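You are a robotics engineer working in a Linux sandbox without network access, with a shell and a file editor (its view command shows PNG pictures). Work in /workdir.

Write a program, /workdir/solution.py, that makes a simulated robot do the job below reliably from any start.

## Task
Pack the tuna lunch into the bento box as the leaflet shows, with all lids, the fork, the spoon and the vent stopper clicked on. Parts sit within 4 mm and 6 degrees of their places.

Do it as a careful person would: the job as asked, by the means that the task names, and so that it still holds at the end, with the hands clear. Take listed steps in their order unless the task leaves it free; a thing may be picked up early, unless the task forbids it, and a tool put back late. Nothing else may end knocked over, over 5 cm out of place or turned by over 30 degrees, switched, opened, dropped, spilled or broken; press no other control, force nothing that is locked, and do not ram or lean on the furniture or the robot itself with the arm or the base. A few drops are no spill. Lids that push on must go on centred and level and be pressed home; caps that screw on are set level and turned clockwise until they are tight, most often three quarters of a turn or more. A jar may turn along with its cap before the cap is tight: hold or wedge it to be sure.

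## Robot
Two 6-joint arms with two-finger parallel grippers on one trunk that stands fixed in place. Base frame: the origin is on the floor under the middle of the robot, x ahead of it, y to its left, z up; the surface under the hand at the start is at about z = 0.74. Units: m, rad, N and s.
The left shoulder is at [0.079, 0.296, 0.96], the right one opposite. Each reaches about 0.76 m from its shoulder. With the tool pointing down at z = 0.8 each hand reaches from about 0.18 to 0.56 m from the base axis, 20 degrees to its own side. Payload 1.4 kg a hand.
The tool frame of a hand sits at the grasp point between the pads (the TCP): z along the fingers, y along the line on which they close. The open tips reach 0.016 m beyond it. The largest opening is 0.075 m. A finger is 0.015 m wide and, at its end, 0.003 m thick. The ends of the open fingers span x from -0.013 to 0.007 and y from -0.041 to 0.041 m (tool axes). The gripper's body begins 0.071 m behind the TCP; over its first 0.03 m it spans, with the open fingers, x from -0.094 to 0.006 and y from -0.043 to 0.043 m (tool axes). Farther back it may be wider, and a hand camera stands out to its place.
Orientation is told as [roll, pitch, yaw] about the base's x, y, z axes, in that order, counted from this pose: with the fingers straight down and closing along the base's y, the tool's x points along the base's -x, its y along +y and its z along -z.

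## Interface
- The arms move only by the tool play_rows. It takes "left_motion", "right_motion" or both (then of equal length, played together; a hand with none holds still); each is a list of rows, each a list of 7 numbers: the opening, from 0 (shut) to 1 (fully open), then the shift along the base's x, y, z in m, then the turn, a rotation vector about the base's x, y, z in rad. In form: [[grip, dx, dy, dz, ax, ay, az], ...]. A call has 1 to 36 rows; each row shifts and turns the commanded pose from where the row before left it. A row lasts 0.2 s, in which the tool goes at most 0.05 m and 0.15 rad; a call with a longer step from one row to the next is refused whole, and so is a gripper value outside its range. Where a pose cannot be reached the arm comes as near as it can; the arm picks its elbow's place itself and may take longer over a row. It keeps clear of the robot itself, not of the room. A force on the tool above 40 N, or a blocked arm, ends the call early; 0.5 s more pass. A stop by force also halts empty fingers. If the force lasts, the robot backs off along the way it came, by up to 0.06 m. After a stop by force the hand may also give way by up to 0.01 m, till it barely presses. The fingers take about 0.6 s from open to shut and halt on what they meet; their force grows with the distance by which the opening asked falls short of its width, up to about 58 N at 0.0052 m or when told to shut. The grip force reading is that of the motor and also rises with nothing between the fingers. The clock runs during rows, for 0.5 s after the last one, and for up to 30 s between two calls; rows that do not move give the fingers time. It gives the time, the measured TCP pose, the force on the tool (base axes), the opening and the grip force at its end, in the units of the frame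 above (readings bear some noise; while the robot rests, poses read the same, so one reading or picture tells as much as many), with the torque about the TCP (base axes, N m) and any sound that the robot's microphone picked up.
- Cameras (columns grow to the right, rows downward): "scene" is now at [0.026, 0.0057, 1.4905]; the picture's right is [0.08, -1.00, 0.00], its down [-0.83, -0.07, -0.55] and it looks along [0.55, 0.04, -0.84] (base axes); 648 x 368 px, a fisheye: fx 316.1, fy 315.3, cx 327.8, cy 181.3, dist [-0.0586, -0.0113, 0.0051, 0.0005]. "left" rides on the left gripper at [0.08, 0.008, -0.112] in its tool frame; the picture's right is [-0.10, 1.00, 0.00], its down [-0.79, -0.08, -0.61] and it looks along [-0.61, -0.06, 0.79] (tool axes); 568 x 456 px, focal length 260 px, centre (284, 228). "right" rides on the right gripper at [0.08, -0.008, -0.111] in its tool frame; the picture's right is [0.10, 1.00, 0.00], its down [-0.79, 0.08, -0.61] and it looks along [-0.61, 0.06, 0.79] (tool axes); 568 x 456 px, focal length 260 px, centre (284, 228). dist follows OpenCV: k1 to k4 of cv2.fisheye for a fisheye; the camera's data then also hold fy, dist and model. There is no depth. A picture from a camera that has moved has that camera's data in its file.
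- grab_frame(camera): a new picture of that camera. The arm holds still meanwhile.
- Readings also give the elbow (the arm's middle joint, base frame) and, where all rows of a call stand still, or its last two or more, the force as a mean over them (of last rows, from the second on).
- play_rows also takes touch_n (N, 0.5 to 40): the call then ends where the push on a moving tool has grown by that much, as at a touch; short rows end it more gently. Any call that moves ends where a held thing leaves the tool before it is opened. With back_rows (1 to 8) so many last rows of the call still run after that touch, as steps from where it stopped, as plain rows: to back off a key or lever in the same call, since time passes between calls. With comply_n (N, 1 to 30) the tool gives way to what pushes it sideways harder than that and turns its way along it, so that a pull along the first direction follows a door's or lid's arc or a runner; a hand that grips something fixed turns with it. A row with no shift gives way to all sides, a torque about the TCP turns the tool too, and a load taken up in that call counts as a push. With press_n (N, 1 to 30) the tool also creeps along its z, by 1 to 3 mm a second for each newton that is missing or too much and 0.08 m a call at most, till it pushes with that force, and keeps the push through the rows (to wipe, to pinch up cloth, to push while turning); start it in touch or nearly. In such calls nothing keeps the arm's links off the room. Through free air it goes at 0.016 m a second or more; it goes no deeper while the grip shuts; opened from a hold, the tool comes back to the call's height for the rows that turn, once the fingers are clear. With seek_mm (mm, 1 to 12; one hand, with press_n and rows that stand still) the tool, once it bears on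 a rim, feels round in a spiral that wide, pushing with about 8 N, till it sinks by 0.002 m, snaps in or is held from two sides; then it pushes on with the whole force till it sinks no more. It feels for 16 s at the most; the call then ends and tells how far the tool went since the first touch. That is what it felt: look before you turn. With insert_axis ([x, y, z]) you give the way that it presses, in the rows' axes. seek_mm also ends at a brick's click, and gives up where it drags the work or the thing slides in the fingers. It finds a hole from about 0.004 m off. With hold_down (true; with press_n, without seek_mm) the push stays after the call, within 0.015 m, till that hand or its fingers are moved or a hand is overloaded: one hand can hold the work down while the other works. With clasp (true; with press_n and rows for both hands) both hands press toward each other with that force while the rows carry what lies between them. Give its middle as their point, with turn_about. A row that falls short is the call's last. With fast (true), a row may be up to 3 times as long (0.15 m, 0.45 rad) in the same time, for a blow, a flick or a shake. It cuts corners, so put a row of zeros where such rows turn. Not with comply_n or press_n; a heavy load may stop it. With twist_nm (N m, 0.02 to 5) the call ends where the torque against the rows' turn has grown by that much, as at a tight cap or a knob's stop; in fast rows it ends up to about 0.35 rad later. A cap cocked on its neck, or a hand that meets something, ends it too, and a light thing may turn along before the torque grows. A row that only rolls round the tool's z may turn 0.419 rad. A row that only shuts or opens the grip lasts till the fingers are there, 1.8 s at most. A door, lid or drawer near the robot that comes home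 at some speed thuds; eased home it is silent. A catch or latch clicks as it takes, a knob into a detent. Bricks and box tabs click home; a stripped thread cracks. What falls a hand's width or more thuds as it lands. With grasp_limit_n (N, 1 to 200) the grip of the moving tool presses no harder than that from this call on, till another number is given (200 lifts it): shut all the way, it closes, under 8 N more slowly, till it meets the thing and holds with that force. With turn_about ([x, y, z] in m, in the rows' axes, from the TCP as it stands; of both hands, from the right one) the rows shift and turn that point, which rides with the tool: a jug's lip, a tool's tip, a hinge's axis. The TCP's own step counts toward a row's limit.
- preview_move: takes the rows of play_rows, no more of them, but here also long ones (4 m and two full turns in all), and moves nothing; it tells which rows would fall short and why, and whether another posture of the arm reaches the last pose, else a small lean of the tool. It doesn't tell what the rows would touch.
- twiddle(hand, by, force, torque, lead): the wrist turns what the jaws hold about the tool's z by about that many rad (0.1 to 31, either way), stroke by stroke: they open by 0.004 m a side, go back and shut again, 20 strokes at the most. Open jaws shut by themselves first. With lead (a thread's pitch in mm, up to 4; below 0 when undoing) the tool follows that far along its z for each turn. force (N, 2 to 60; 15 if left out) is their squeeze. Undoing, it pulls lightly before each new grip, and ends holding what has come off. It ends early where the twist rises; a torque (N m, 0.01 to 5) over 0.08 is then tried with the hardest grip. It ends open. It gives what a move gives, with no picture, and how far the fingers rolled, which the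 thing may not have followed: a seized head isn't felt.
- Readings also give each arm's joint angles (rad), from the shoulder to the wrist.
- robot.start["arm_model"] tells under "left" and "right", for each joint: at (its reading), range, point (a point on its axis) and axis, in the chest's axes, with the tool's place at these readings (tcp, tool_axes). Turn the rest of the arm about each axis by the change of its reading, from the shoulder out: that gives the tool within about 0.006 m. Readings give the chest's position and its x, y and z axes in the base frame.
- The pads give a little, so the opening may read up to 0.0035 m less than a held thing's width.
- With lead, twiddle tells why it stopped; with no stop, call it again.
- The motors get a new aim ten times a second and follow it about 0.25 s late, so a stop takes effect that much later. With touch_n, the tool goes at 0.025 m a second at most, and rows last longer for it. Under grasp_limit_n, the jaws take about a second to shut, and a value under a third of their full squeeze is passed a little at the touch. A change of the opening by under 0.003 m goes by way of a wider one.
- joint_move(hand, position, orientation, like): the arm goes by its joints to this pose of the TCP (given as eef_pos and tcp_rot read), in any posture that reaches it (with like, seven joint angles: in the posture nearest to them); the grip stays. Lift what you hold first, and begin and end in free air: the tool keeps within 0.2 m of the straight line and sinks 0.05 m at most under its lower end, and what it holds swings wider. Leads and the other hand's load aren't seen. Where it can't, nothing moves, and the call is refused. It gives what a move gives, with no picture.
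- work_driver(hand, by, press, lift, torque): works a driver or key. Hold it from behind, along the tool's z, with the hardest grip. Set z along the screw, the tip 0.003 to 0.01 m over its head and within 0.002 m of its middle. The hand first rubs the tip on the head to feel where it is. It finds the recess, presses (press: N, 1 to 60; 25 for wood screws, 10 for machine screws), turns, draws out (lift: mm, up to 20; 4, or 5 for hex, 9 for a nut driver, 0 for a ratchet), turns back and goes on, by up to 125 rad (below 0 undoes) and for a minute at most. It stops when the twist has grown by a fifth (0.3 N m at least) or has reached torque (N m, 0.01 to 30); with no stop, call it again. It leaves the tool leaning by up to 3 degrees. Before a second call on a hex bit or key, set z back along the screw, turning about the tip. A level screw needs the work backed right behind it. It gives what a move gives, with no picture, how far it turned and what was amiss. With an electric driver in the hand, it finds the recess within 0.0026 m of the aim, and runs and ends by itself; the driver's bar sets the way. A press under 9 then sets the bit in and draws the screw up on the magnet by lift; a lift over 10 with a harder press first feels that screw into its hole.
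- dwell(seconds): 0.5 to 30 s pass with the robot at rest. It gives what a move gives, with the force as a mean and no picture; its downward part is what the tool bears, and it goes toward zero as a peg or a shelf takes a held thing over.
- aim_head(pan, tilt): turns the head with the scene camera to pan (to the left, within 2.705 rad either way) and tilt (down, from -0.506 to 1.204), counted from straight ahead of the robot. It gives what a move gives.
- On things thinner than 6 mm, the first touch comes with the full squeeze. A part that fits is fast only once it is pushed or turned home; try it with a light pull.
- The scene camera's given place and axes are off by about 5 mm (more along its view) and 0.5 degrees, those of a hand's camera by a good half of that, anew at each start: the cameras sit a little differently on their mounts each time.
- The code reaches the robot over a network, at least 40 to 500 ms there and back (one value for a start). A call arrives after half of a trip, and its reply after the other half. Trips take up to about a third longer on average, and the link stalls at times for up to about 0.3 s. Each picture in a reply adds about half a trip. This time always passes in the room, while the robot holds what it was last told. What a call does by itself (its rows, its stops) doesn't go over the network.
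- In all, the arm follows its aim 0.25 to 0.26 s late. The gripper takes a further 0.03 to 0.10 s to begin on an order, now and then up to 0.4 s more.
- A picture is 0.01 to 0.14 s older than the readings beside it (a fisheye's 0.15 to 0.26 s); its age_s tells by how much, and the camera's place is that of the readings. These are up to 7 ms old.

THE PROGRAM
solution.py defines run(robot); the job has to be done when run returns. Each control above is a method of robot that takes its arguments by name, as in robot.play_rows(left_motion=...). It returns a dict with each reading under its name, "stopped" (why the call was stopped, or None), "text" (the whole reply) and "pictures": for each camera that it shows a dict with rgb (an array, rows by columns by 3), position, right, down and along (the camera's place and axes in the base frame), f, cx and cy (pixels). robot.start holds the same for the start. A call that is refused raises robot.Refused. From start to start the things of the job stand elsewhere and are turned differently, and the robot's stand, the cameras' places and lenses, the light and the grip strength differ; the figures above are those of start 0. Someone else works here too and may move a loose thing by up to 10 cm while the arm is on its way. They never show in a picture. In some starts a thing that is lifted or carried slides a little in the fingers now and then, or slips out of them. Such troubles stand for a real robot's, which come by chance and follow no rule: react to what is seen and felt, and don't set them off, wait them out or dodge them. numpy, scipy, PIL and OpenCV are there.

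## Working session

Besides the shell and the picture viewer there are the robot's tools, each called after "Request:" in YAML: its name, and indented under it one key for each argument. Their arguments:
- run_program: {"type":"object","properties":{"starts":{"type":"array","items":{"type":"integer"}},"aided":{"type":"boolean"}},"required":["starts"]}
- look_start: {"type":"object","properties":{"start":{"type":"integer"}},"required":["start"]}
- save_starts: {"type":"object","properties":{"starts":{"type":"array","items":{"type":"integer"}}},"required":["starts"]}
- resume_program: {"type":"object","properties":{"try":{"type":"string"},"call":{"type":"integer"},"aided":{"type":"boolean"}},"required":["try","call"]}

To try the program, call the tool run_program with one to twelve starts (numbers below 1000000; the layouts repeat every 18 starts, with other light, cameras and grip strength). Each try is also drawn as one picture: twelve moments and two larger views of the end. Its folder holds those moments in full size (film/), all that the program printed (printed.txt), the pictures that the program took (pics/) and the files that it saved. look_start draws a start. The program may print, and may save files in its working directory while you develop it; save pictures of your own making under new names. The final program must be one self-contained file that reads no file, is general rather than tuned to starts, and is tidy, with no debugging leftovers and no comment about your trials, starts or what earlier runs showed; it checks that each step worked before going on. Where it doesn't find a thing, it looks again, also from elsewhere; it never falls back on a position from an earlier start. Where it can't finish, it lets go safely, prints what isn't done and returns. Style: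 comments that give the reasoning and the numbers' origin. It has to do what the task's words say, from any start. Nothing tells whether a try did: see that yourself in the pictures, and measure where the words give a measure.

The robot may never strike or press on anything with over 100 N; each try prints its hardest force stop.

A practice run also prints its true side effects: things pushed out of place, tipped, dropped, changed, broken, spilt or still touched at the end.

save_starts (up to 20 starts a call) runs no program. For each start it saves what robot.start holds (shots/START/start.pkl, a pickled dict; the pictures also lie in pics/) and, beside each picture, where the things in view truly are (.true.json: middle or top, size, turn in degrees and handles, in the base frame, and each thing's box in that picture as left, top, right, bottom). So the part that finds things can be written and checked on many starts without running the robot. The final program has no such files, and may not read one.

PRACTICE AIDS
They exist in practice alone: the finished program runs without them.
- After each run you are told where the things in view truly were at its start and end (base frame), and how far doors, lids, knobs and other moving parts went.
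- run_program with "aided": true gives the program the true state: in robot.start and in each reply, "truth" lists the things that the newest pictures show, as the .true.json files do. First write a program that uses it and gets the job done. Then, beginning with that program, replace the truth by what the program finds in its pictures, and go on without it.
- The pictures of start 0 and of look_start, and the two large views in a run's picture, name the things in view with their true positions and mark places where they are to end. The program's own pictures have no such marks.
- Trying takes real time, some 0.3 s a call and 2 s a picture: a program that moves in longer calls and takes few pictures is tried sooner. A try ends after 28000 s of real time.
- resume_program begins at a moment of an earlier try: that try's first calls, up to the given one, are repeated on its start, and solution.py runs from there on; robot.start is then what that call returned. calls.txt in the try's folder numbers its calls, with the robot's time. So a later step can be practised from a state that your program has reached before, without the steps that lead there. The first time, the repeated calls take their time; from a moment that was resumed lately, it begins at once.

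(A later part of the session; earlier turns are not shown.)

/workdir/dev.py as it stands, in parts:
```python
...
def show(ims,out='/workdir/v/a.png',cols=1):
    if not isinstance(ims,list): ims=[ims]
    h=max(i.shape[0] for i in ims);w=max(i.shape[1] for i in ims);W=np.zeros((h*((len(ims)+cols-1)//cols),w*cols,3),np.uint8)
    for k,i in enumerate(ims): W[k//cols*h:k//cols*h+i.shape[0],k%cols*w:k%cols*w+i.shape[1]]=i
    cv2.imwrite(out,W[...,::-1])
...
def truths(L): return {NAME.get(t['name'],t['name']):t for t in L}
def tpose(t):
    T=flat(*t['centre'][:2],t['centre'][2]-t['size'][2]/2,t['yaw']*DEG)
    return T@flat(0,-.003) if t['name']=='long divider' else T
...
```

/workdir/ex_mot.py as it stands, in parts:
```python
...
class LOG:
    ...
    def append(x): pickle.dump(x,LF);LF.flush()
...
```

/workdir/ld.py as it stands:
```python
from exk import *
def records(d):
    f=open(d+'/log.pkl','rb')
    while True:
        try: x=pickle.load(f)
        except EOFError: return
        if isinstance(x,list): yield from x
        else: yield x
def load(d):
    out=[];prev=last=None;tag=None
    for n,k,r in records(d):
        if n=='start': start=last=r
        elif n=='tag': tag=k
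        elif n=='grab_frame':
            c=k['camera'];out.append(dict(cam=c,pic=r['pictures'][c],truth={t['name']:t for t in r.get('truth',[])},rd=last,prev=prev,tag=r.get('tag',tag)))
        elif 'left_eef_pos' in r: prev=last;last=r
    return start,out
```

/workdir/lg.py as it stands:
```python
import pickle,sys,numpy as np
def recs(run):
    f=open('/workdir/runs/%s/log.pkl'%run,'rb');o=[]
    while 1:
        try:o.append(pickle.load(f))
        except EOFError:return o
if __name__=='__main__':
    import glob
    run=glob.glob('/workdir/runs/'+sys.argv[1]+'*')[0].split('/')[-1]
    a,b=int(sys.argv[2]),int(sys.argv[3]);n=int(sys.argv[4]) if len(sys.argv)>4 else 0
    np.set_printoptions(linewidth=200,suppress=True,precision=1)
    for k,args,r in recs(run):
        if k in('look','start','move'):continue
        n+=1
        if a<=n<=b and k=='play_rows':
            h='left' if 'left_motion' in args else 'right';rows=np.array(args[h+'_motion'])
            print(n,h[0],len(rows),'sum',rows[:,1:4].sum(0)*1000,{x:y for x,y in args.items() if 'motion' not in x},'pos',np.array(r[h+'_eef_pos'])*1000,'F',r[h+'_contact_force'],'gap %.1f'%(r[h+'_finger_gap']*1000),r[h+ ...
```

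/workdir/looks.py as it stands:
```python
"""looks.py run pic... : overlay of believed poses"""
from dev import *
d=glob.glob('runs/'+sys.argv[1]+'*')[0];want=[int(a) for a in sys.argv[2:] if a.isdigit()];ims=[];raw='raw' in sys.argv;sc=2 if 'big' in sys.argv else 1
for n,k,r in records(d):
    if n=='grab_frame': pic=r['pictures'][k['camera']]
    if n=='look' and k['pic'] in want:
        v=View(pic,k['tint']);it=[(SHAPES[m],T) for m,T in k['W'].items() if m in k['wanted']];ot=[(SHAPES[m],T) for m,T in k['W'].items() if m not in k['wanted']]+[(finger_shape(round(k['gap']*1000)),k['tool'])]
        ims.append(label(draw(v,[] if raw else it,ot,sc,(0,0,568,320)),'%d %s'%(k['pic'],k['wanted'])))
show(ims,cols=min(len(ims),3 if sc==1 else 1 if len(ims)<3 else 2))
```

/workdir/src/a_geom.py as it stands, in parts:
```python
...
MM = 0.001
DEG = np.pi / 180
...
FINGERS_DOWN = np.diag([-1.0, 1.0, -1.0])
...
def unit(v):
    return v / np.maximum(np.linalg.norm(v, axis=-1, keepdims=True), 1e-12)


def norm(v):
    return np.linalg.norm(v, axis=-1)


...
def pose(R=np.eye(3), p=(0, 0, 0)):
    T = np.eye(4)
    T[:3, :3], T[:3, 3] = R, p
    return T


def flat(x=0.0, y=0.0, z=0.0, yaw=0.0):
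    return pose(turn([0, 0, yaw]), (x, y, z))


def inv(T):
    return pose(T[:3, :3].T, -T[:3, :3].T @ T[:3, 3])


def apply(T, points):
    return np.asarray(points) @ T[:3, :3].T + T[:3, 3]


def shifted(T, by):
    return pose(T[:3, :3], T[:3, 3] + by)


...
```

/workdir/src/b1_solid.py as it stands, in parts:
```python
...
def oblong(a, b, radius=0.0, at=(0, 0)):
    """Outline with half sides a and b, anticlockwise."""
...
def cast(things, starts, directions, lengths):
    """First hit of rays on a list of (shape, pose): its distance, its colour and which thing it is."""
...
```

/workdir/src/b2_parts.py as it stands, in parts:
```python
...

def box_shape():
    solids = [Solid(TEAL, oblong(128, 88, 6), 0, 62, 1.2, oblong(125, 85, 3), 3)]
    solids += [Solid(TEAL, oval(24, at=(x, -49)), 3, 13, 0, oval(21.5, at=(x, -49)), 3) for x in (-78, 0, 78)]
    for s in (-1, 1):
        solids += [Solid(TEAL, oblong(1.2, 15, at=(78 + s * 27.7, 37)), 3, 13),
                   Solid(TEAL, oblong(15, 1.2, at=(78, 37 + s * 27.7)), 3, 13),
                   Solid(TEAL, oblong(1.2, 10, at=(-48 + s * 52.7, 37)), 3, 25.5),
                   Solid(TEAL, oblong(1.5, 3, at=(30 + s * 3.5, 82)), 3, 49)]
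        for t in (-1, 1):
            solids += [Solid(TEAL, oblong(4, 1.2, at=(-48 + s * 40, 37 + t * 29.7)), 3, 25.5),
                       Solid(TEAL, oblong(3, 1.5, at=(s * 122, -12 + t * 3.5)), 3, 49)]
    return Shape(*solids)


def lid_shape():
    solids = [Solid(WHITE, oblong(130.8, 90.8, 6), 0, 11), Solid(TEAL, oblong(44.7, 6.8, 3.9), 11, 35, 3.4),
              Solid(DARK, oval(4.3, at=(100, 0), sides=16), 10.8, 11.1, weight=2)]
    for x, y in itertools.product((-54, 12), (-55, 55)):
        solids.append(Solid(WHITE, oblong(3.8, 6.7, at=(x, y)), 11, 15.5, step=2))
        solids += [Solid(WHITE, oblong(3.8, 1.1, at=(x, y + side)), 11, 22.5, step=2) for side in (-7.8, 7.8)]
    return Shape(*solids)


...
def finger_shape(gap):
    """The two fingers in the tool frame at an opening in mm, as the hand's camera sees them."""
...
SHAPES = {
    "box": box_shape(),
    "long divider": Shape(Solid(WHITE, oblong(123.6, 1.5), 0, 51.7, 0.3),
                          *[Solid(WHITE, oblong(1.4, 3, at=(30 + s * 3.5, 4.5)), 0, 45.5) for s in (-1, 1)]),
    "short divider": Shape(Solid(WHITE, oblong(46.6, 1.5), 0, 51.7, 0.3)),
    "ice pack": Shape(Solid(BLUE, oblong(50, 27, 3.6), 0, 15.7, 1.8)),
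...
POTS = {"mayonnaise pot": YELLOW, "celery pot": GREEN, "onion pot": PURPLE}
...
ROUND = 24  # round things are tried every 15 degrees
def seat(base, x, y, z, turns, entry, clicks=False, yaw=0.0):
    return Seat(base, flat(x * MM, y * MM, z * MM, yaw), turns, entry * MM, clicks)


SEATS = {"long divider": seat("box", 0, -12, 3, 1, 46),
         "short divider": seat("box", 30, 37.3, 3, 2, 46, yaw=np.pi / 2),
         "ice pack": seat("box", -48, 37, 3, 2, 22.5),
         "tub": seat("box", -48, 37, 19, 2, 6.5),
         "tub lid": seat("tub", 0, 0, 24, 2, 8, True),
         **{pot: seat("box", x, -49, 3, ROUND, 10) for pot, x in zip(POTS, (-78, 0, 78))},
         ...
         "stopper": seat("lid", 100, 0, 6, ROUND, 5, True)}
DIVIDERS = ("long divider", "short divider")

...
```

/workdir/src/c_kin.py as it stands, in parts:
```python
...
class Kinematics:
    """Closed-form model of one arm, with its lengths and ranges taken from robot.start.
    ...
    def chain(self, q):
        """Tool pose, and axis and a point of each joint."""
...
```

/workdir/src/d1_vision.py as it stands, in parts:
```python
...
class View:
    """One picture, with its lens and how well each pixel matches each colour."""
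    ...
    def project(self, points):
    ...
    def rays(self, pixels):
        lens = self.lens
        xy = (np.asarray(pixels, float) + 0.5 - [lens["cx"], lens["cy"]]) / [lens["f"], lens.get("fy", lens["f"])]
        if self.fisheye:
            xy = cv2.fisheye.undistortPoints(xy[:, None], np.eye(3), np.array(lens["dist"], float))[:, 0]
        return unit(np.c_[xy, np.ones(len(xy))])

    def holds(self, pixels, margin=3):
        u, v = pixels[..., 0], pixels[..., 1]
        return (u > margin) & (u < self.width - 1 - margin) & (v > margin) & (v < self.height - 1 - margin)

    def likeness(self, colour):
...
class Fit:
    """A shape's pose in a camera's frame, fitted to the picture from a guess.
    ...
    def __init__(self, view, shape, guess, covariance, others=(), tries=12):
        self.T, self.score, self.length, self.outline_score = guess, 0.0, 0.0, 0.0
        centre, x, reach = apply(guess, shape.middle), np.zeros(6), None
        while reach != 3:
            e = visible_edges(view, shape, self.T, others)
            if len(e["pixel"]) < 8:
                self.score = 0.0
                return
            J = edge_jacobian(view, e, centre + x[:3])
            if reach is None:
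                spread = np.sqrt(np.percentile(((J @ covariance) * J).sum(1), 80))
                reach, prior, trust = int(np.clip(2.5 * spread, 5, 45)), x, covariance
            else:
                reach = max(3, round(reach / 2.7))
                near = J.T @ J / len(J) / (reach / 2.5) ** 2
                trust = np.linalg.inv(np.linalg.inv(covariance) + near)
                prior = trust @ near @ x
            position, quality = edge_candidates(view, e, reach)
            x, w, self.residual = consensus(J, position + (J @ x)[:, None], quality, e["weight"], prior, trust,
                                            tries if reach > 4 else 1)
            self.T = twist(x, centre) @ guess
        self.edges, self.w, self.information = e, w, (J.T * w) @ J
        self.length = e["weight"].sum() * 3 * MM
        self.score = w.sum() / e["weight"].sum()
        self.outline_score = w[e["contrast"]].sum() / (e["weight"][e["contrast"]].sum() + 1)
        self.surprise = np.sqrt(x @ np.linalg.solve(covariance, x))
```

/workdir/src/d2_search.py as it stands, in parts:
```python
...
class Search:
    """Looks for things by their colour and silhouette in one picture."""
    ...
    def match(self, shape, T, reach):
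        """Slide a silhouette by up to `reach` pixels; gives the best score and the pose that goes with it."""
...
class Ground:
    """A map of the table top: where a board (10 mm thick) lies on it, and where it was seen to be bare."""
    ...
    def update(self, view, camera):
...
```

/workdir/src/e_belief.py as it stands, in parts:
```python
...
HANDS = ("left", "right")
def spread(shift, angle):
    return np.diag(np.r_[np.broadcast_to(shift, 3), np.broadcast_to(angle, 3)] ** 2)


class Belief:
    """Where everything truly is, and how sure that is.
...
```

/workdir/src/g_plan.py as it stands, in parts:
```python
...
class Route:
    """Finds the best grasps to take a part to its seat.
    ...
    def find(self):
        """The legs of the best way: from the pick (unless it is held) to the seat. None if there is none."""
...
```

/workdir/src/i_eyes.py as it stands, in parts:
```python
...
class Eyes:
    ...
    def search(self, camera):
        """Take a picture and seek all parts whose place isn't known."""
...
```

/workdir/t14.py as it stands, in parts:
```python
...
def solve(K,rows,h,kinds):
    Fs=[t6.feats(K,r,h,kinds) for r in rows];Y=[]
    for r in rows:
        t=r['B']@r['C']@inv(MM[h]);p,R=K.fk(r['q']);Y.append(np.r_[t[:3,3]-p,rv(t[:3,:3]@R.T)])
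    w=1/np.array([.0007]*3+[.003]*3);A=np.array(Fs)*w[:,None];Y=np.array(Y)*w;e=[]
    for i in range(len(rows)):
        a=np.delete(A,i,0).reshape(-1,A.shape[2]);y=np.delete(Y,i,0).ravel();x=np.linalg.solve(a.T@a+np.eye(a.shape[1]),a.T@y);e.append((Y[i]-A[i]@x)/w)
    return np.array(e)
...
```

```bash
cd /workdir && export OMP_NUM_THREADS=1 OPENBLAS_NUM_THREADS=1 && cat > t50.py <<'E'
from dev import *
from lg import recs
for run in ['009_start3','009_start4','009_start6','009_start11']:
    R=recs(run);st=R[0][2]
    for hand in HANDS:
        K=Kinematics(st,hand);M=[k for n,k,r in R if n=='move' and k['hand']==hand]
        out=[]
        for j in range(6):
            A=[];y=[]
            for p,k in zip(M,M[1:]):
                dq=k['got'][j]-p['got'][j]
                if k['free'] and abs(dq)>0.25*DEG and abs(k['way'][j])>0.9 and np.sign(dq)==np.sign(k['way'][j]):
                    T,ax,pt=K.chain(k['got'])
                    lev=lambda P:np.cross(ax[j],P-pt[j])[2]
                    A.append([1,np.sign(dq),lev(apply(T,[-.03,0,-.13])),lev((pt[2]+pt[3])/2)*(j in(1,2))]);y.append((k['cmd'][j]-k['got'][j])/DEG)
            A=np.array(A);y=np.array(y)
            if len(y)<8: out.append('-');continue
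            w=np.ones(len(y))
            for _ in range(5):
                x=np.linalg.solve((A.T*w)@A+1e-4*np.eye(4),(A.T*w)@y);r=y-A@x;w=1/(1+(r/0.2)**2)
            out.append('f%.2f g%.1f,%.1f s%.2f'%(x[1],x[2],x[3],1.48*np.median(abs(r))))
        print(run[4:],hand[0],len(M),' | '.join(out))
E
python t50.py
```

```text
start3 l 97 f0.12 g0.0,0.0 s0.18 | f0.28 g-36.1,27.7 s0.96 | f0.45 g-16.1,1.1 s0.46 | f1.67 g-1.9,0.0 s0.68 | f0.24 g13.9,0.0 s0.12 | f0.13 g-0.4,0.0 s0.19
start3 r 200 f-0.03 g0.0,0.0 s1.28 | f0.35 g-33.3,30.6 s1.24 | f0.54 g0.4,14.9 s1.22 | f0.08 g9.7,0.0 s0.62 | f0.78 g-115.0,0.0 s1.19 | f0.48 g-4.6,0.0 s0.99
start4 l 219 f0.26 g0.0,0.0 s0.37 | f0.30 g-2.5,0.4 s0.34 | f0.16 g3.6,-11.6 s0.47 | f0.30 g-4.5,0.0 s0.28 | f0.09 g25.0,0.0 s0.34 | f0.12 g-8.1,0.0 s0.35
start4 r 132 f0.13 g0.0,0.0 s0.09 | f0.30 g7.6,-7.5 s0.30 | f0.19 g4.2,-8.2 s0.32 | f0.27 g10.7,0.0 s0.24 | f0.23 g2.2,0.0 s0.14 | f0.15 g1.5,0.0 s0.11
start6 l 42 f0.13 g0.0,0.0 s0.10 | f0.21 g1.1,-1.7 s0.14 | f0.27 g5.2,-5.7 s0.27 | f0.27 g3.5,0.0 s0.14 | f0.13 g-3.0,0.0 s0.08 | f0.15 g0.0,0.0 s0.07
start6 r 39 - | f0.61 g-0.1,1.1 s0.35 | f-0.08 g24.6,-10.8 s0.49 | f0.04 g-1.8,0.0 s0.28 | - | f0.10 g-0.0,0.0 s0.06
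start11 l 40 f0.16 g0.0,0.0 s0.05 | f0.41 g-4.5,5.7 s0.18 | f0.02 g17.0,-17.2 s0.14 | f0.29 g-4.9,0.0 s0.17 | f0.15 g5.7,0.0 s0.09 | f0.18 g2.1,0.0 s0.14
start11 r 81 f0.12 g0.0,0.0 s0.19 | f0.25 g-4.2,3.2 s0.45 | f-0.06 g-9.3,-4.4 s0.77 | f0.67 g-7.1,0.0 s0.51 | f0.18 g3.7,0.0 s0.12 | f0.18 g-0.7,0.0 s0.23
```

```bash
cd /workdir && export OMP_NUM_THREADS=1 OPENBLAS_NUM_THREADS=1 && ls; diff <(python - <<'E'
import glob
print(''.join(open(f).read() for f in sorted(glob.glob('/workdir/src/[a-y]*.py')))+open('/workdir/devtail.py').read())
E
) solution.py | head -60; head -c 1800 runs/011_start6/trace.txt
```

```text
all6.pkl
box1.pkl
box2.pkl
box3.pkl
build.py
cams0.pkl
dev.py
devtail.py
ex1.py
ex2.py
ex3.py
ex4.py
ex5.py
ex_kin.py
ex_lib.py
ex_mot.py
ex_vis.py
exk.py
exp1.py
geo.py
kin.pkl
kin2.pkl
kin3.pkl
kin4.pkl
ld.py
lens.pkl
lg.py
looks.py
mont.py
orth.py
ortho.py
par.pkl
pics
runs
shots
solution.py
src
start0
sweep.pkl
t1.py
t10.py
t11.py
t12.py
t13.py
t14.py
t15.py
t16.py
t17.py
t18.py
t19.py
t2.py
t20.py
t21.py
t22.py
t23.py
t24.py
t25.py
t26.py
t27.py
t28.py
t29.py
t3.py
t30.py
t31.py
t32.py
t33.py
t34.py
t3b.py
t3c.py
t4.py
t40.py
t41.py
t42.py
t43.py
t44.py
t5.py
t50.py
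t6.py
t6b.py
t7.py
t8.py
t9.py
tr.sh
truths.py
v
955,1963c955
< 
< 
< # ---------------------------------------------------------------- the gripper's bulk, and the ways to hold each part
< 
< WIDEST = 75 * MM
< # A finger, in mm of the tool frame: z, how far it flares toward -x there, and its thickness.
< FINGER = ((16, -6, 3.1), (0, -18, 5.6), (-20, -36, 10.9), (-35, -62, 17), (-42, -94, 20), (-60, -94, 20))
< # Body, motor, camera bracket and camera as ranges of x, y and z.
< BULK = (((-94, 6), (-43, 43), (-101, -57)), ((-74, -14), (-30, 30), (-200, -101)),
<         ((-14, 70), (-16, 16), (-135, -105)), ((64, 92), (-21, 21), (-130, -96)))
< 
< 
< class Gripper:
<     """Convex pieces that enclose the gripper at an opening given in mm."""
< 
<     def __init__(self, gap):
<         pieces = [[(x, side * (gap / 2 + y), z) for z, flare, thick in pair for x in (5.3, flare) for y in (0, thick)]
<                   for side in (-1, 1) for pair in itertools.pairwise(FINGER)]
<         pieces = np.array(pieces + [list(itertools.product(*ranges)) for ranges in BULK]) * MM
<         self.planes = np.float32([np.unique(np.round(ConvexHull(p).equations, 6), axis=0)[:6] for p in pieces])
<         self.corners = np.unique(pieces.reshape(-1, 3), axis=0)
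<         self.hull = self.corners[ConvexHull(self.corners).vertices]
<         shares = np.linspace(0, 1, 5)[:, None]
<         self.points = np.unique(np.vstack([p[i] + shares * (p[i ^ bit] - p[i]) for p in pieces
<                                            for i in range(8) for bit in (1, 2, 4)]).round(5), axis=0)
< 
<     def distance(self, points):
<         """About how far points, given in the tool frame, lie from the gripper."""
<         planes = self.planes.reshape(-1, 4)
<         outside = np.float32(points) @ planes[:, :3].T + planes[:, 3]
<         return outside.reshape(*outside.shape[:-1], len(self.planes), 6).max(-1).min(-1)
< 
<     def clearance(self, tool, things):
<         """The least distance to any of these (shape, pose), counted up to 20 mm."""
<         least, middle = 0.02, apply(tool, [0, 0, -0.07])
<         for shape, T in things:
<             if norm(apply(T, shape.middle) - middle) < shape.radius + 0.16:
<                 points = apply(inv(tool) @ T, shape.edges[:, :3])
<                 points = points[(points[:, 2] < 0.03) & (np.abs(points[:, 1]) < 0.075) & (np.abs(points[:, 0]) < 0.11)]
<                 least = min(least, self.distance(points).min(initial=1))
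<                 points = apply(inv(T) @ tool, self.points)
<                 points = points[((points > shape.low - 0.01) & (points < shape.high + 0.01)).all(1)]
<                 least = min(least, shape.distance(points).min() if len(points) else 1)
<         return least
< 
< 
< @functools.lru_cache(maxsize=64)
< def _gripper(gap):
<     return Gripper(gap)
< 
< 
< def gripper(gap):
<     return _gripper(round(min(gap, WIDEST) / MM))
< 
< 
< def robot_clearance(points):
<     """Distance from the robot's platform (its front at x = 0.167, its top at z = 0.89) and the arms' feet."""
<     x, y, z = np.moveaxis(points, -1, 0)
<     platform = np.maximum(np.maximum(x - 0.167, z - 0.893), np.abs(y) - 0.41)head: cannot open 'runs/011_start6/trace.txt' for reading: No such file or directory
```

```bash
cd /workdir && sed -n '955,$p' solution.py | cut -c1-200 | head -50; ls runs/011_start6 runs/010_start6; head -c 2500 runs/011_start6/printed.txt; mkdir -p old && mv t[0-9].py t[0-9][a-z].py t[12][0-9].py t3[0-2].py ex[0-9].py ex_*.py exk.py exp1.py old/ 2>/dev/null; grep -l "ex_" *.py
```

```text
import pickle
def run(robot):
    B=Belief(robot.start);h='left';K=B.kinematics[h];out=[];rng=np.random.default_rng(1)
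    T=hand_pose((0.52,0.25,0.90),0.0,0.2)
    def rec(tag,r): out.append((tag,T.copy(),K.angles(T)[0],np.array(r[h+'_joint angles']),tool_reading(r,h),r['time_s']))
    def jm(tag):
        rec(tag,robot.joint_move(hand=h,position=list(map(float,T[:3,3])),orientation=list(map(float,Rotation.from_matrix(T[:3,:3]@FINGERS_DOWN).as_euler('xyz')))))
    def step(tag,d,amp):
        nonlocal T
        A=T;T=moved(T,np.array(d,float));q=K.angles(T)[0];P=[A]+[K.chain(q+np.r_[0,0,0,0,0,a*amp*DEG])[0] for a in (1,-1,1,0)]
        rec(tag,robot.play_rows(left_motion=[[1.0,*map(float,difference(b,a))] for a,b in zip(P,P[1:])]))
    jm('jm0')
    for amp in (0,0.7,1.5):
        for s in (1,-1):
            for k in range(10): step('x%g'%amp,[s*4e-4,0,0,0,0,0],amp)
        for k in range(12): step('p',[0,0,0,0,2e-3*(1 if k<6 else -1),0],amp)
        for s in (-1,1):
            for k in range(10): step('z',np.r_[0,0,s*3e-3,0,0,0]+rng.normal(size=6)*[.0005,0,0,0,.002,0],amp)
    pickle.dump(out,open('out.pkl','wb'))
runs/010_start6:
calls.txt
film
film.png
out.pkl
pics
printed.txt
solution.py

runs/011_start6:
calls.txt
film
film.png
out.pkl
pics
printed.txt
solution.py
```

```bash
cd /workdir && export OMP_NUM_THREADS=1 OPENBLAS_NUM_THREADS=1 && cat > t51.py <<'E'
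from dev import *
from lg import recs
import collections
txt=collections.Counter()
for run in ['009_start3','009_start4','009_start6','009_start11']:
    R=recs(run);F=[]
    for i,(n,k,r) in enumerate(R):
        if n=='play_rows':
            last=r;rows=np.array(list(v for a,v in k.items() if 'motion' in a)[0])
            if r['stopped']: txt['S:'+r['stopped'][:100]]+=1
            for l in r['text'].split('\n'):
                if l and not l.startswith(('left_','right_','chest','head','time','truth')): txt[re.sub(r'[-\d.]+','#',l)[:130]]+=1
        if n=='move' and k['free'] and rows[:,3].sum()<-0.002 and len(rows)<8: F.append(last[k['hand']+'_contact_force'])
    F=np.array(F);print(run,len(F),np.percentile(F[:,2],[0,5,50,95,99,100]))
for t,c in txt.most_common(20): print(c,t)
print(last['text'][:1200])
E
python t51.py
```

```text
Traceback (most recent call last):
  File "/workdir/t51.py", line 1, in <module>
    from dev import *
  File "/workdir/dev.py", line 4, in <module>
    from ld import records
  File "/workdir/ld.py", line 1, in <module>
    from exk import *
ModuleNotFoundError: No module named 'exk'
```

```bash
cd /workdir && export OMP_NUM_THREADS=1 OPENBLAS_NUM_THREADS=1 && cat ld.py | head -20; mv old/exk.py old/ex_*.py . ; python t51.py
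```

```text
from exk import *
def records(d):
    f=open(d+'/log.pkl','rb')
    while True:
        try: x=pickle.load(f)
        except EOFError: return
        if isinstance(x,list): yield from x
        else: yield x
def load(d):
    out=[];prev=last=None;tag=None
    for n,k,r in records(d):
        if n=='start': start=last=r
        elif n=='tag': tag=k
        elif n=='grab_frame':
            c=k['camera'];out.append(dict(cam=c,pic=r['pictures'][c],truth={t['name']:t for t in r.get('truth',[])},rd=last,prev=prev,tag=r.get('tag',tag)))
        elif 'left_eef_pos' in r: prev=last;last=r
    return start,out
009_start3 84 [-2.3  -1.5   0.1   1.48  1.52  1.6 ]
009_start4 99 [-2.2  -1.14  0.5   1.62  2.31  3.  ]
009_start6 27 [-1.7  -1.37  0.2   1.48  1.67  1.7 ]
009_start11 41 [-1.5  -0.4   1.2   9.6  10.36 10.6 ]
504 right joints allow a turn about the tool's z of: [#, #]
443 left joints allow a turn about the tool's z of: [#, #]
224 stops so far: #
7 heard: snap
2 stopped in row # (left hand): the held thing left the tool; the commanded pose is now the measured one
1 S:stopped in row 23 (left hand): the held thing left the tool; the commanded pose is now the measured 
1 S:stopped in row 3 (right hand): the arm was blocked; the commanded pose is now the measured one
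1 stopped in row # (right hand): the arm was blocked; the commanded pose is now the measured one
1 S:stopped in row 3 (left hand): the arm was blocked (hand on something outside); the commanded pose is
1 stopped in row # (left hand): the arm was blocked (hand on something outside); the commanded pose is now the measured one
1 S:stopped in row 7 (left hand): the held thing left the tool; the commanded pose is now the measured o
time_s: 373.7
left_eef_pos: [0.1225, 0.5905, 0.9798]
left_tcp_rot: [0.017, -0.061, 1.36]
left_contact_force: [0.3, 0.6, -0.7]
left_mean force: [0.29, 0.4, -0.06]
left_torque: [0.03, -0.01, 0.02]
left_finger_gap: 0.0497
left_grip_force: 0.0
left_joint angles: [-1.351, 0.208, 0.0, 1.587, 1.286, 1.588, 0.009]
left_elbow: [0.079, 0.374, 1.2183]
right_eef_pos: [0.3342, 0.1207, 0.7987]
right_tcp_rot: [0.082, -0.513, 1.566]
right_contact_force: [-3.4, -1.2, 6.2]
right_mean force: [-2.86, -0.14, 5.15]
right_torque: [0.22, -0.12, 0.06]
right_finger_gap: 0.0391
right_grip_force: 22.4
right_joint angles: [0.92, 0.841, 0.0, 1.388, 0.538, 1.203, -0.597]
right_elbow: [0.1931, -0.1286, 1.136]
right joints allow a turn about the tool's z of: [2.793, -1.396]
chest position: [-0.0, 0.0001, 0.9599]
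chest axes: [[1.0, 0.0, 0.0001], [0.0, 1.0, 0.0], [-0.0001, 0.0, 1.0]]
head pan, tilt: [-0.002, 1.052]
```

```bash
cd /workdir && export OMP_NUM_THREADS=1 OPENBLAS_NUM_THREADS=1 && python - <<'E'
import re
p='src/b2_parts.py';s=open(p).read()
a=s.index('def box_shape');b=s.index('def lid_shape')
t=s[a:b].replace('oblong(125, 85, 3), 3)','oblong(125, 85, 3), 4)').replace(', 3, 13',', 4, 13').replace(', 3, 25.5',', 4, 25.5').replace(', 3, 49',', 4, 49').replace('at=(x, -49)), 3)','at=(x, -49)), 4)')
s=s[:a]+t+s[b:]
a=s.index('SEATS = {');b=s.index('DIVIDERS =')
s=s[:a]+'''SEATS = {"long divider": seat("box", 0, -12, 4, 1, 45),
         "short divider": seat("box", 30, 37.3, 4, 2, 45, yaw=np.pi / 2),
         "ice pack": seat("box", -48, 37, 4, 2, 21.5),
         "tub": seat("box", -48, 37, 20, 2, 6),
         "tub lid": seat("tub", 0, 0, 24.8, 2, 7, True),
         **{pot: seat("box", x, -49, 4, ROUND, 9) for pot, x in zip(POTS, (-78, 0, 78))},
         **{pot + " lid": seat(pot, 0, 0, 32.8, ROUND, 7, True) for pot in POTS},
         "crackers": seat("box", 78, 37, 4, 4, 9),
         "lid": seat("box", 0, 0, 54.5, 1, 7.5, True),
         "spoon": seat("lid", 0, 55, 15, 1, 7.5, True),
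         "fork": seat("lid", 0, -55, 15, 1, 7.5, True),
         "stopper": seat("lid", 100, 0, 6, ROUND, 5, True)}
'''+s[b:]
open(p,'w').write(s.replace('\n\n\n\nSHAPES','\n\n\nSHAPES'))
p='src/d1_vision.py';s=open(p).read().rstrip()+'\n'
s=s.replace("        self.T, self.score, self.length, self.outline_score = guess, 0.0, 0.0, 0.0\n","        self.T, self.score, self.length = guess, 0.0, 0.0\n        self.view, self.shape, self.others = view, shape, others\n")
s=s.replace("""        self.outline_score = w[e["contrast"]].sum() / (e["weight"][e["contrast"]].sum() + 1)\n""","")
s+='''
    def merit(self):
        """Evidence by which rival fits are compared: edges found beyond chance, and area of the right colour."""
        if not self.score:
            return -np.inf, -np.inf
        view, corners = self.view, self.view.project(apply(self.T, self.shape.corners))
        low, high = np.maximum(corners.min(0), 0), np.minimum(corners.max(0), [view.width - 1, view.height - 1])
        step = int(np.prod(high - low) ** 0.5 / 110) + 1
        u, v = np.mgrid[int(low[0]) // step * step:int(high[0]):step, int(low[1]) // step * step:int(high[1]):step].reshape(2, -1)
        depth, colours, which = cast([(self.shape, self.T), *self.others], np.zeros((len(u), 3)),
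                                     view.rays(np.c_[u, v]), np.full(len(u), 2.0))
        area = sum((view.likeness(c)[v, u] - 0.4)[(which == 0) & (colours == c)].sum() for c in set(colours[which == 0]))
        size = step * norm(apply(self.T, self.shape.middle)) / view.lens["f"] / (3 * MM)
        return (self.score - 0.3) * self.length / (3 * MM), area * size ** 2

'''
open(p,'w').write(s)
E
cat > t52.py <<'E'
from dev import *
import sys
LOOK={a:b for pair in [("spoon","fork"),*[(p,p+" lid") for p in POTS]] for a,b in (pair,pair[::-1])}
names=sys.argv[1].split(',');res=[]
for run in ['009_start3','009_start4','009_start6','009_start11']:
  first={}
  for n,k,r in records('runs/'+run):
    if n=='start': first=truths(r['truth'])
    if n=='grab_frame': pic=r['pictures'][k['camera']];tr=truths(r['truth']);[first.setdefault(a,b) for a,b in tr.items()]
    if n=='look' and 'box' in k['W']:
      v=None
      for name in tr:
        if not any(name.endswith(x) for x in names) or name in('tub lid',): continue
        t=tr[name]
        if norm(np.array(t['centre'])-first[name]['centre'])>0.002 or t.get('tilt',0)>30: continue
        T=tpose(t);cam=k['camera'];bx=cam@k['W']['box']
        if 'box' in tr: T=shifted(T,np.r_[bx[:2,3]-tr['box']['centre'][:2],0])
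        v=v or View(pic,k['tint']);P=apply(inv(cam)@T,SHAPES[name].corners)
        if v.holds(v.project(P)).mean()<(0.5 if 'long' in name else 1) or norm(P.mean(0))>0.33 or P[:,2].min()<0.03: continue
        hid=[(SHAPES[m],X) for m,X in k['W'].items() if m!=name and norm((cam@X)[:3,3]-T[:3,3])>0.025]+[(finger_shape(round(k['gap']*1000)),k['tool'])]
        S=Search(v,cam);A=np.kron(np.eye(2),(inv(cam)@T)[:3,:3]);cov=A@spread([.01,.01,.006],[.05,.05,.08] if name in DIVIDERS+('fork','spoon','lid') else [.17,.17,1e-3])@A.T
        out=[]
        for kind in (name,LOOK.get(name)):
          for yaw in (0,np.pi) if name in TWO_ENDED else (0,):
            if kind:
              G=T@flat(yaw=yaw)
              if SHAPES[kind].radius<0.07: G=S.match(SHAPES[kind],G,22)[1]
              f=Fit(v,SHAPES[kind],inv(cam)@G,cov,hid);out.append((f.score,*f.merit()))
        out=np.array(out);d=unit(apply(T,SHAPES[name].middle)-cam[:3,3])
        if out[:,0].max()>0.3: print(run[9:],k['pic'],name[-9:],'d%d ob%d al%d'%(norm(P.mean(0))*1000,np.degrees(np.arccos(-d[2])),np.degrees(np.arcsin(abs(d@T[:3,1])))),'s%.2f'%out[0,0],*['[%.2f %.0f %.0f]'%tuple(out[0]-o) for o in out[1:]])
E
python t52.py "long divider,fork,spoon" 2>&1 | tail -40
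```

```text
4 57 fork d301 ob55 al54 s0.74 [0.30 15 6] [-0.02 0 0] [0.22 14 2]
4 57 spoon d327 ob57 al51 s0.77 [0.32 32 18] [0.34 28 22] [0.37 33 21]
4 59 fork d299 ob56 al55 s0.76 [0.30 12 11] [-0.00 -0 0] [0.24 10 17]
4 59 spoon d328 ob58 al51 s0.77 [0.33 33 16] [0.30 25 22] [0.31 28 21]
4 64 fork d326 ob61 al60 s0.68 [0.11 4 6] [0.02 1 0] [0.19 8 -0]
4 78 spoon d243 ob17 al0 s0.74 [0.46 45 63] [0.34 27 19] [0.37 35 82]
4 79 spoon d240 ob17 al2 s0.76 [0.46 45 64] [0.38 32 20] [0.27 28 88]
4 80 fork d245 ob18 al1 s0.74 [0.42 62 46] [0.21 42 8] [0.37 58 47]
4 81 fork d244 ob19 al3 s0.72 [0.39 58 45] [0.17 38 -2] [0.34 54 44]
4 86 spoon d319 ob42 al16 s0.78 [0.49 50 84] [0.38 33 33] [0.57 63 80]
4 87 spoon d325 ob41 al16 s0.75 [0.47 48 84] [0.35 31 32] [0.55 61 81]
4 92 spoon d290 ob41 al29 s0.68 [0.33 13 13] [0.40 17 12] [0.42 19 18]
4 94 spoon d292 ob62 al22 s0.73 [0.41 42 28] [0.36 32 14] [0.43 44 29]
4 96 spoon d281 ob54 al12 s0.66 [0.37 38 66] [0.34 34 31] [0.43 48 68]
4 97 spoon d271 ob54 al14 s0.66 [0.37 38 65] [0.34 34 30] [0.43 47 67]
6 8 g divider d253 ob29 al24 s0.76 [0.15 23 11]
6 8 spoon d288 ob32 al11 s0.70 [0.44 45 68] [0.36 35 27] [0.47 51 68]
6 9 g divider d198 ob37 al2 s0.66 [0.10 35 15]
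6 9 spoon d277 ob50 al12 s0.58 [0.24 16 25] [0.00 1 1] [0.25 15 20]
6 18 fork d295 ob56 al50 s0.64 [0.30 17 4] [0.13 9 7] [0.18 12 1]
6 18 spoon d302 ob55 al53 s0.77 [0.32 27 20] [0.39 29 26] [0.35 27 20]
6 19 spoon d283 ob61 al58 s0.77 [0.29 21 12] [0.26 18 22] [0.33 24 11]
6 20 spoon d279 ob62 al60 s0.73 [0.28 21 10] [0.25 17 20] [0.30 22 10]
6 21 spoon d280 ob62 al59 s0.73 [0.27 19 10] [0.24 17 19] [0.30 22 10]
6 23 spoon d280 ob61 al58 s0.76 [0.29 21 11] [0.26 18 22] [0.33 23 11]
6 26 spoon d278 ob61 al59 s0.75 [0.27 20 11] [0.26 18 21] [0.31 22 11]
11 2 g divider d305 ob31 al29 s0.77 [0.00 3 15]
11 2 spoon d327 ob30 al18 s0.55 [0.35 36 74] [0.30 33 32] [0.35 40 76]
11 8 g divider d256 ob31 al29 s0.59 [-0.01 15 -8]
11 8 fork d282 ob37 al36 s0.54 [0.22 33 22] [-0.03 10 -10] [0.15 27 16]
11 8 spoon d323 ob43 al33 s0.66 [0.37 33 45] [0.30 25 14] [0.39 36 31]
11 9 g divider d238 ob47 al1 s0.62 [0.04 21 14]
11 11 fork d299 ob33 al32 s0.58 [0.30 45 24] [0.08 23 0] [0.21 35 25]
11 12 fork d295 ob34 al33 s0.58 [0.29 45 25] [0.07 22 -1] [0.18 33 26]
11 16 fork d293 ob50 al39 s0.52 [0.14 21 5] [-0.01 11 -7] [0.05 16 2]
11 16 spoon d280 ob45 al45 s0.66 [0.30 27 18] [0.31 25 19] [0.37 32 20]
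11 17 fork d286 ob51 al40 s0.54 [0.12 19 2] [-0.03 9 -7] [0.04 16 -0]
11 17 spoon d273 ob46 al46 s0.69 [0.33 29 18] [0.34 27 20] [0.39 33 22]
11 18 fork d282 ob51 al40 s0.56 [0.13 20 5] [-0.05 9 -9] [0.03 15 2]
11 18 spoon d268 ob46 al46 s0.69 [0.36 30 16] [0.35 27 17] [0.40 33 18]
```

```bash
cd /workdir && export OMP_NUM_THREADS=1 OPENBLAS_NUM_THREADS=1 && python t52.py "pot,pot lid" > o.txt 2>&1; wc -l o.txt; python - <<'E'
import re
L=[l for l in open('/workdir/o.txt')]
rows=[(float(m[1])+float(m[2]),l.strip()) for l in L for m in [re.search(r'\[(\S+) (\S+) (\S+)\]',l).groups()]]
rows.sort()
for r in rows[:16]: print(r[1])
import numpy as np
print(np.percentile([r[0] for r in rows],[10,25,50,75]))
E
python t52.py "long divider" | cut -c1-60 | wc -l;
```

```text
75 o.txt
4 22 onion pot d235 ob53 al53 s0.54 [0.05 16 -33]
4 21 onion pot d277 ob50 al49 s0.54 [0.02 13 -28]
4 34 naise pot d182 ob31 al2 s0.45 [0.09 15 -16]
3 48 elery pot d198 ob23 al17 s0.55 [-0.01 12 -9]
3 42 naise pot d171 ob40 al18 s0.51 [0.25 29 -24]
11 23 naise pot d259 ob35 al35 s0.49 [0.19 17 -11]
3 41 naise pot d204 ob40 al20 s0.46 [0.24 26 -20]
3 77 elery pot d167 ob24 al14 s0.51 [-0.04 8 -2]
3 70 elery pot d159 ob28 al2 s0.50 [0.02 12 -5]
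11 22 naise pot d258 ob35 al34 s0.49 [0.16 15 -7]
3 69 elery pot d162 ob25 al10 s0.51 [0.02 12 -4]
3 71 elery pot d199 ob17 al13 s0.59 [-0.03 12 -4]
3 75 elery pot d205 ob18 al18 s0.59 [-0.00 15 -7]
4 33 naise pot d185 ob36 al10 s0.46 [0.15 19 -11]
3 76 elery pot d172 ob25 al14 s0.50 [0.02 11 -0]
3 72 elery pot d164 ob26 al22 s0.51 [0.04 14 0]
[ 6.4 16.  43.  93. ]
9
```

```bash
cd /workdir && python - <<'E'
import re
L=[l for l in open('/workdir/o.txt')]
for lid in (0,1):
    r=sorted((float(re.search(r'\[(\S+) (\S+) (\S+)\]',l)[2]),l.strip()) for l in L if ('lid' in l)==lid)
    print(len(r));[print(x[1]) for x in r[:4]]
p='src/d1_vision.py';s=open(p).read()
s=s[:s.index('\n    def merit')]
s=s.replace("        self.view, self.shape, self.others = view, shape, others\n","").replace("self.T, self.score, self.length = guess, 0.0, 0.0","self.T, self.score, self.length, self.merit = guess, 0.0, 0.0, -99.0")
s=s.rstrip()+'''
        self.merit = w.sum() - 0.3 * e["weight"].sum()  # edge points found beyond chance; for comparing rival fits

'''
open(p,'w').write(s)
E
export OMP_NUM_THREADS=1 OPENBLAS_NUM_THREADS=1; cat t34.py | cut -c1-220; python looks.py 009_start4 90 91 92 93 94 95
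```

```text
45
3 77 elery pot d167 ob24 al14 s0.51 [-0.04 8 -2]
3 76 elery pot d172 ob25 al14 s0.50 [0.02 11 -0]
3 48 elery pot d198 ob23 al17 s0.55 [-0.01 12 -9]
3 53 elery pot d247 ob52 al10 s0.57 [0.26 12 4]
30
3 49 y pot lid d209 ob20 al8 s0.68 [0.09 1 15]
4 44 y pot lid d250 ob56 al39 s0.69 [0.16 4 27]
4 34 n pot lid d207 ob37 al28 s0.49 [0.12 5 53]
3 79 n pot lid d172 ob25 al25 s0.64 [0.19 7 19]
from dev import *
import json
ST={0:(.54,.62),1:(.31,.29),4:(.585,.435),5:(.55,.43),12:(.64,.62),13:(.55,.39),16:(.52,.30),17:(.25,.40)}
for st in map(int,sys.argv[1:]):
    s=pickle.load(open(f'shots/{st}/start.pkl','rb'));B=Belief(s);T={}
    for c in('scene','left','right'): T.update(truths(json.load(open(f'shots/{st}/pics/000_{c}.true.json'))['things']))
    for n,t in T.items():
        P=tpose(t)
        if t['tilt']>45: P=flat(*t['centre'][:2],.74,1)@stance(n,np.pi/2)
        B.put(n,SHAPES[n],P,spread(.001,.01))
    if st in ST: B.put('stopper',SHAPES['stopper'],flat(*ST[st],.74)@stance('stopper',np.pi*(st==5)),spread(.001,.01))
    G=Ground();G.bare[:]=(G.points[...,0]>max(.19,T['long divider']['centre'][0]-.2))&(G.points[...,0]<.58)&(G.points[...,1]<T['long divider']['centre'][1]-.08);line=[];t0=time.time()
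    for n in SEATS:
        if n in B.parent:
            R=Route(B,G,n);L=R.find();sn=n[:3]+('L' if n.endswith(' lid') else '')
            if L is None: line.append(sn+' NONE')
            elif R.cost>1.0: line.append('%s %.1f '%(sn,R.cost)+'>'.join('%s%.0f'%(l.hand[0].upper() if l.kind!=HAND_OVER else l.hand[0],np.arccos(-l.grasp[2,2])/DEG*-np.sign(l.grasp[2,0])) for l in L[::2]))
        B.put(n,SHAPES[n],SEATS[n].pose,spread(.001,.01),SEATS[n].base)
    print(st,'%.0fs'%(time.time()-t0),' | '.join(line))
```

View /workdir/v/a.png

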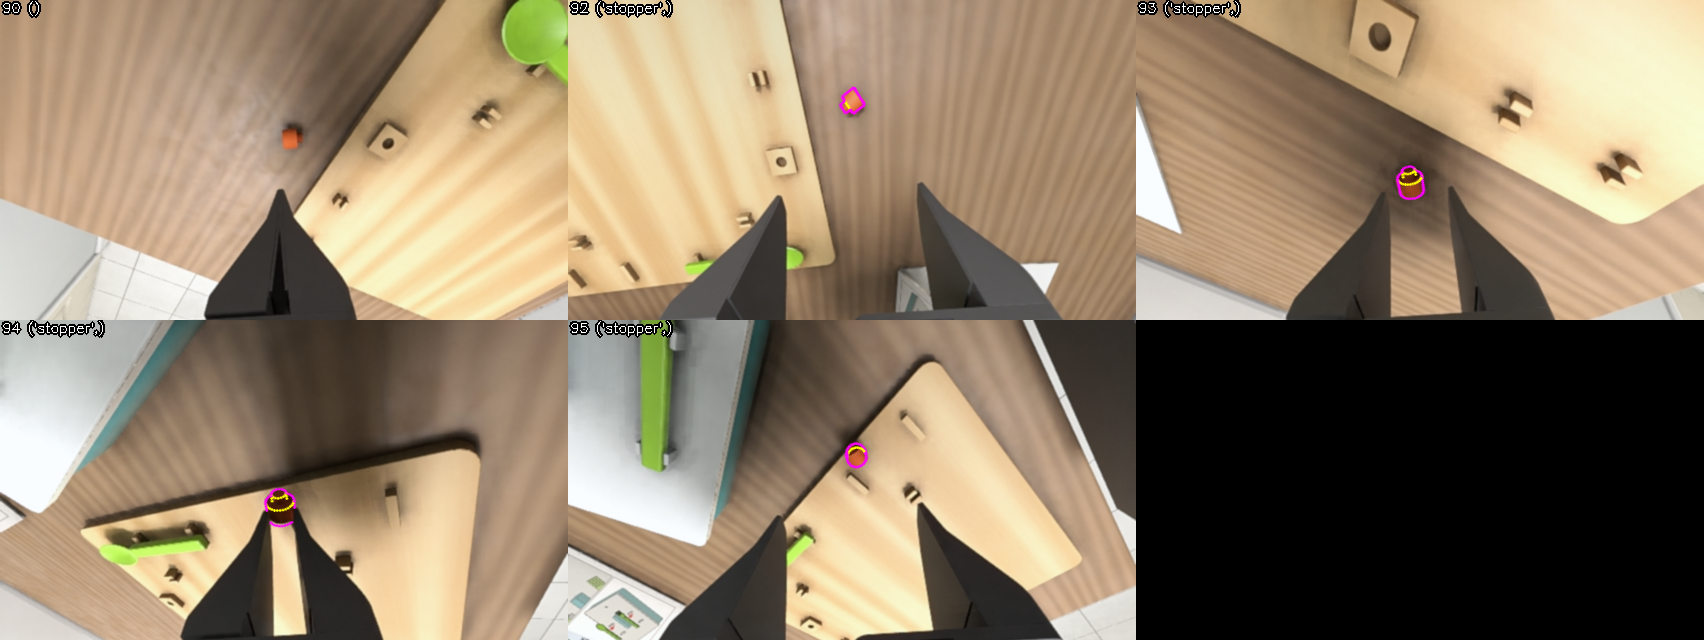

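```bash
cd /workdir && export OMP_NUM_THREADS=1 OPENBLAS_NUM_THREADS=1 && cat >> dev.py <<'E'
def checkpoint(path):
    c=pickle.load(open(path,'rb'));B=Belief(c['start']);B.__dict__.update(c['B']);B.shape.update({n:SHAPES[n] for n in B.nominal});G=Ground()
    G.board,G.bare=[np.unpackbits(x)[:250*560].reshape(250,560)>0 for x in c['E'][3:5]];return B,G,c
def fp(T): return '<%s %s>'%(np.round(T[:3,3]*1000),np.round(np.degrees(Rotation.from_matrix(T[:3,:3]).as_euler('xyz'))))
def groundmap(B,G):
    im=np.dstack([G.bare*120+G.board*100,G.bare*120+G.board*60,G.bare*120]).astype(np.uint8)
    for n in B.parent:
        cells=(apply(B.pose(n),SHAPES[n].corners)[:,1::-1]-G.CORNER[::-1])/G.CELL;cv2.polylines(im,[cv2.convexHull(np.int32(cells))],True,(0,255,0))
    return cv2.resize(im[::-1,::-1],None,fx=2,fy=2,interpolation=cv2.INTER_NEAREST)
E
ls runs/009_start4/ck*; cat > t53.py <<'E'
from dev import *
import sys
B,G,c=checkpoint(sys.argv[1]);name=sys.argv[2]
print(fp(B.pose(name)),fp(B.pose(SEATS[name].base)))
R=Route(B,G,name);log=collections.Counter();cc=R._collision_cost
def f(hand,g,T,kind):
    r=cc(hand,g,T,kind);log[hand,int(kind),bool(np.isfinite(r[0]))]+=1;return r
R._collision_cost=f;t=time.time();L=R.find();print(R.cost,time.time()-t,dict(log))
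for l in L or []: print(l.hand,l.kind,fp(l.pose),fp(l.pose@l.grasp@pose(FINGERS_DOWN)))
show(groundmap(B,G))
E
python t53.py runs/009_start4/ck_380.pkl spoon || python t53.py $(ls runs/009_start4/ck_38*|head -1) spoon
```

```text
runs/009_start4/ck_110.pkl
runs/009_start4/ck_147.pkl
runs/009_start4/ck_17.pkl
runs/009_start4/ck_172.pkl
runs/009_start4/ck_196.pkl
runs/009_start4/ck_219.pkl
runs/009_start4/ck_251.pkl
runs/009_start4/ck_282.pkl
runs/009_start4/ck_322.pkl
runs/009_start4/ck_343.pkl
runs/009_start4/ck_382.pkl
runs/009_start4/ck_386.pkl
runs/009_start4/ck_419.pkl
runs/009_start4/ck_43.pkl
runs/009_start4/ck_67.pkl
runs/009_start4/ck_89.pkl
<[444. 287. 745.] [0. 0. 2.]> <[323.  88. 799.] [   2.   -0. -162.]>
inf 17.891425371170044 {('left', 0, False): 659, ('left', 1, True): 85, ('left', 2, True): 236, ('left', 2, False): 52, ('left', 1, False): 1, ('right', 2, True): 1, ('right', 0, False): 1}Traceback (most recent call last):
  File "/workdir/t53.py", line 3, in <module>
    B,G,c=checkpoint(sys.argv[1]);name=sys.argv[2]
          ~~~~~~~~~~^^^^^^^^^^^^^
  File "/workdir/dev.py", line 56, in checkpoint
    c=pickle.load(open(path,'rb'));B=Belief(c['start']);B.__dict__.update(c['B']);B.shape.update({n:SHAPES[n] for n in B.nominal});G=Ground()
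                  ~~~~^^^^^^^^^^^
FileNotFoundError: [Errno 2] No such file or directory: 'runs/009_start4/ck_380.pkl'
```

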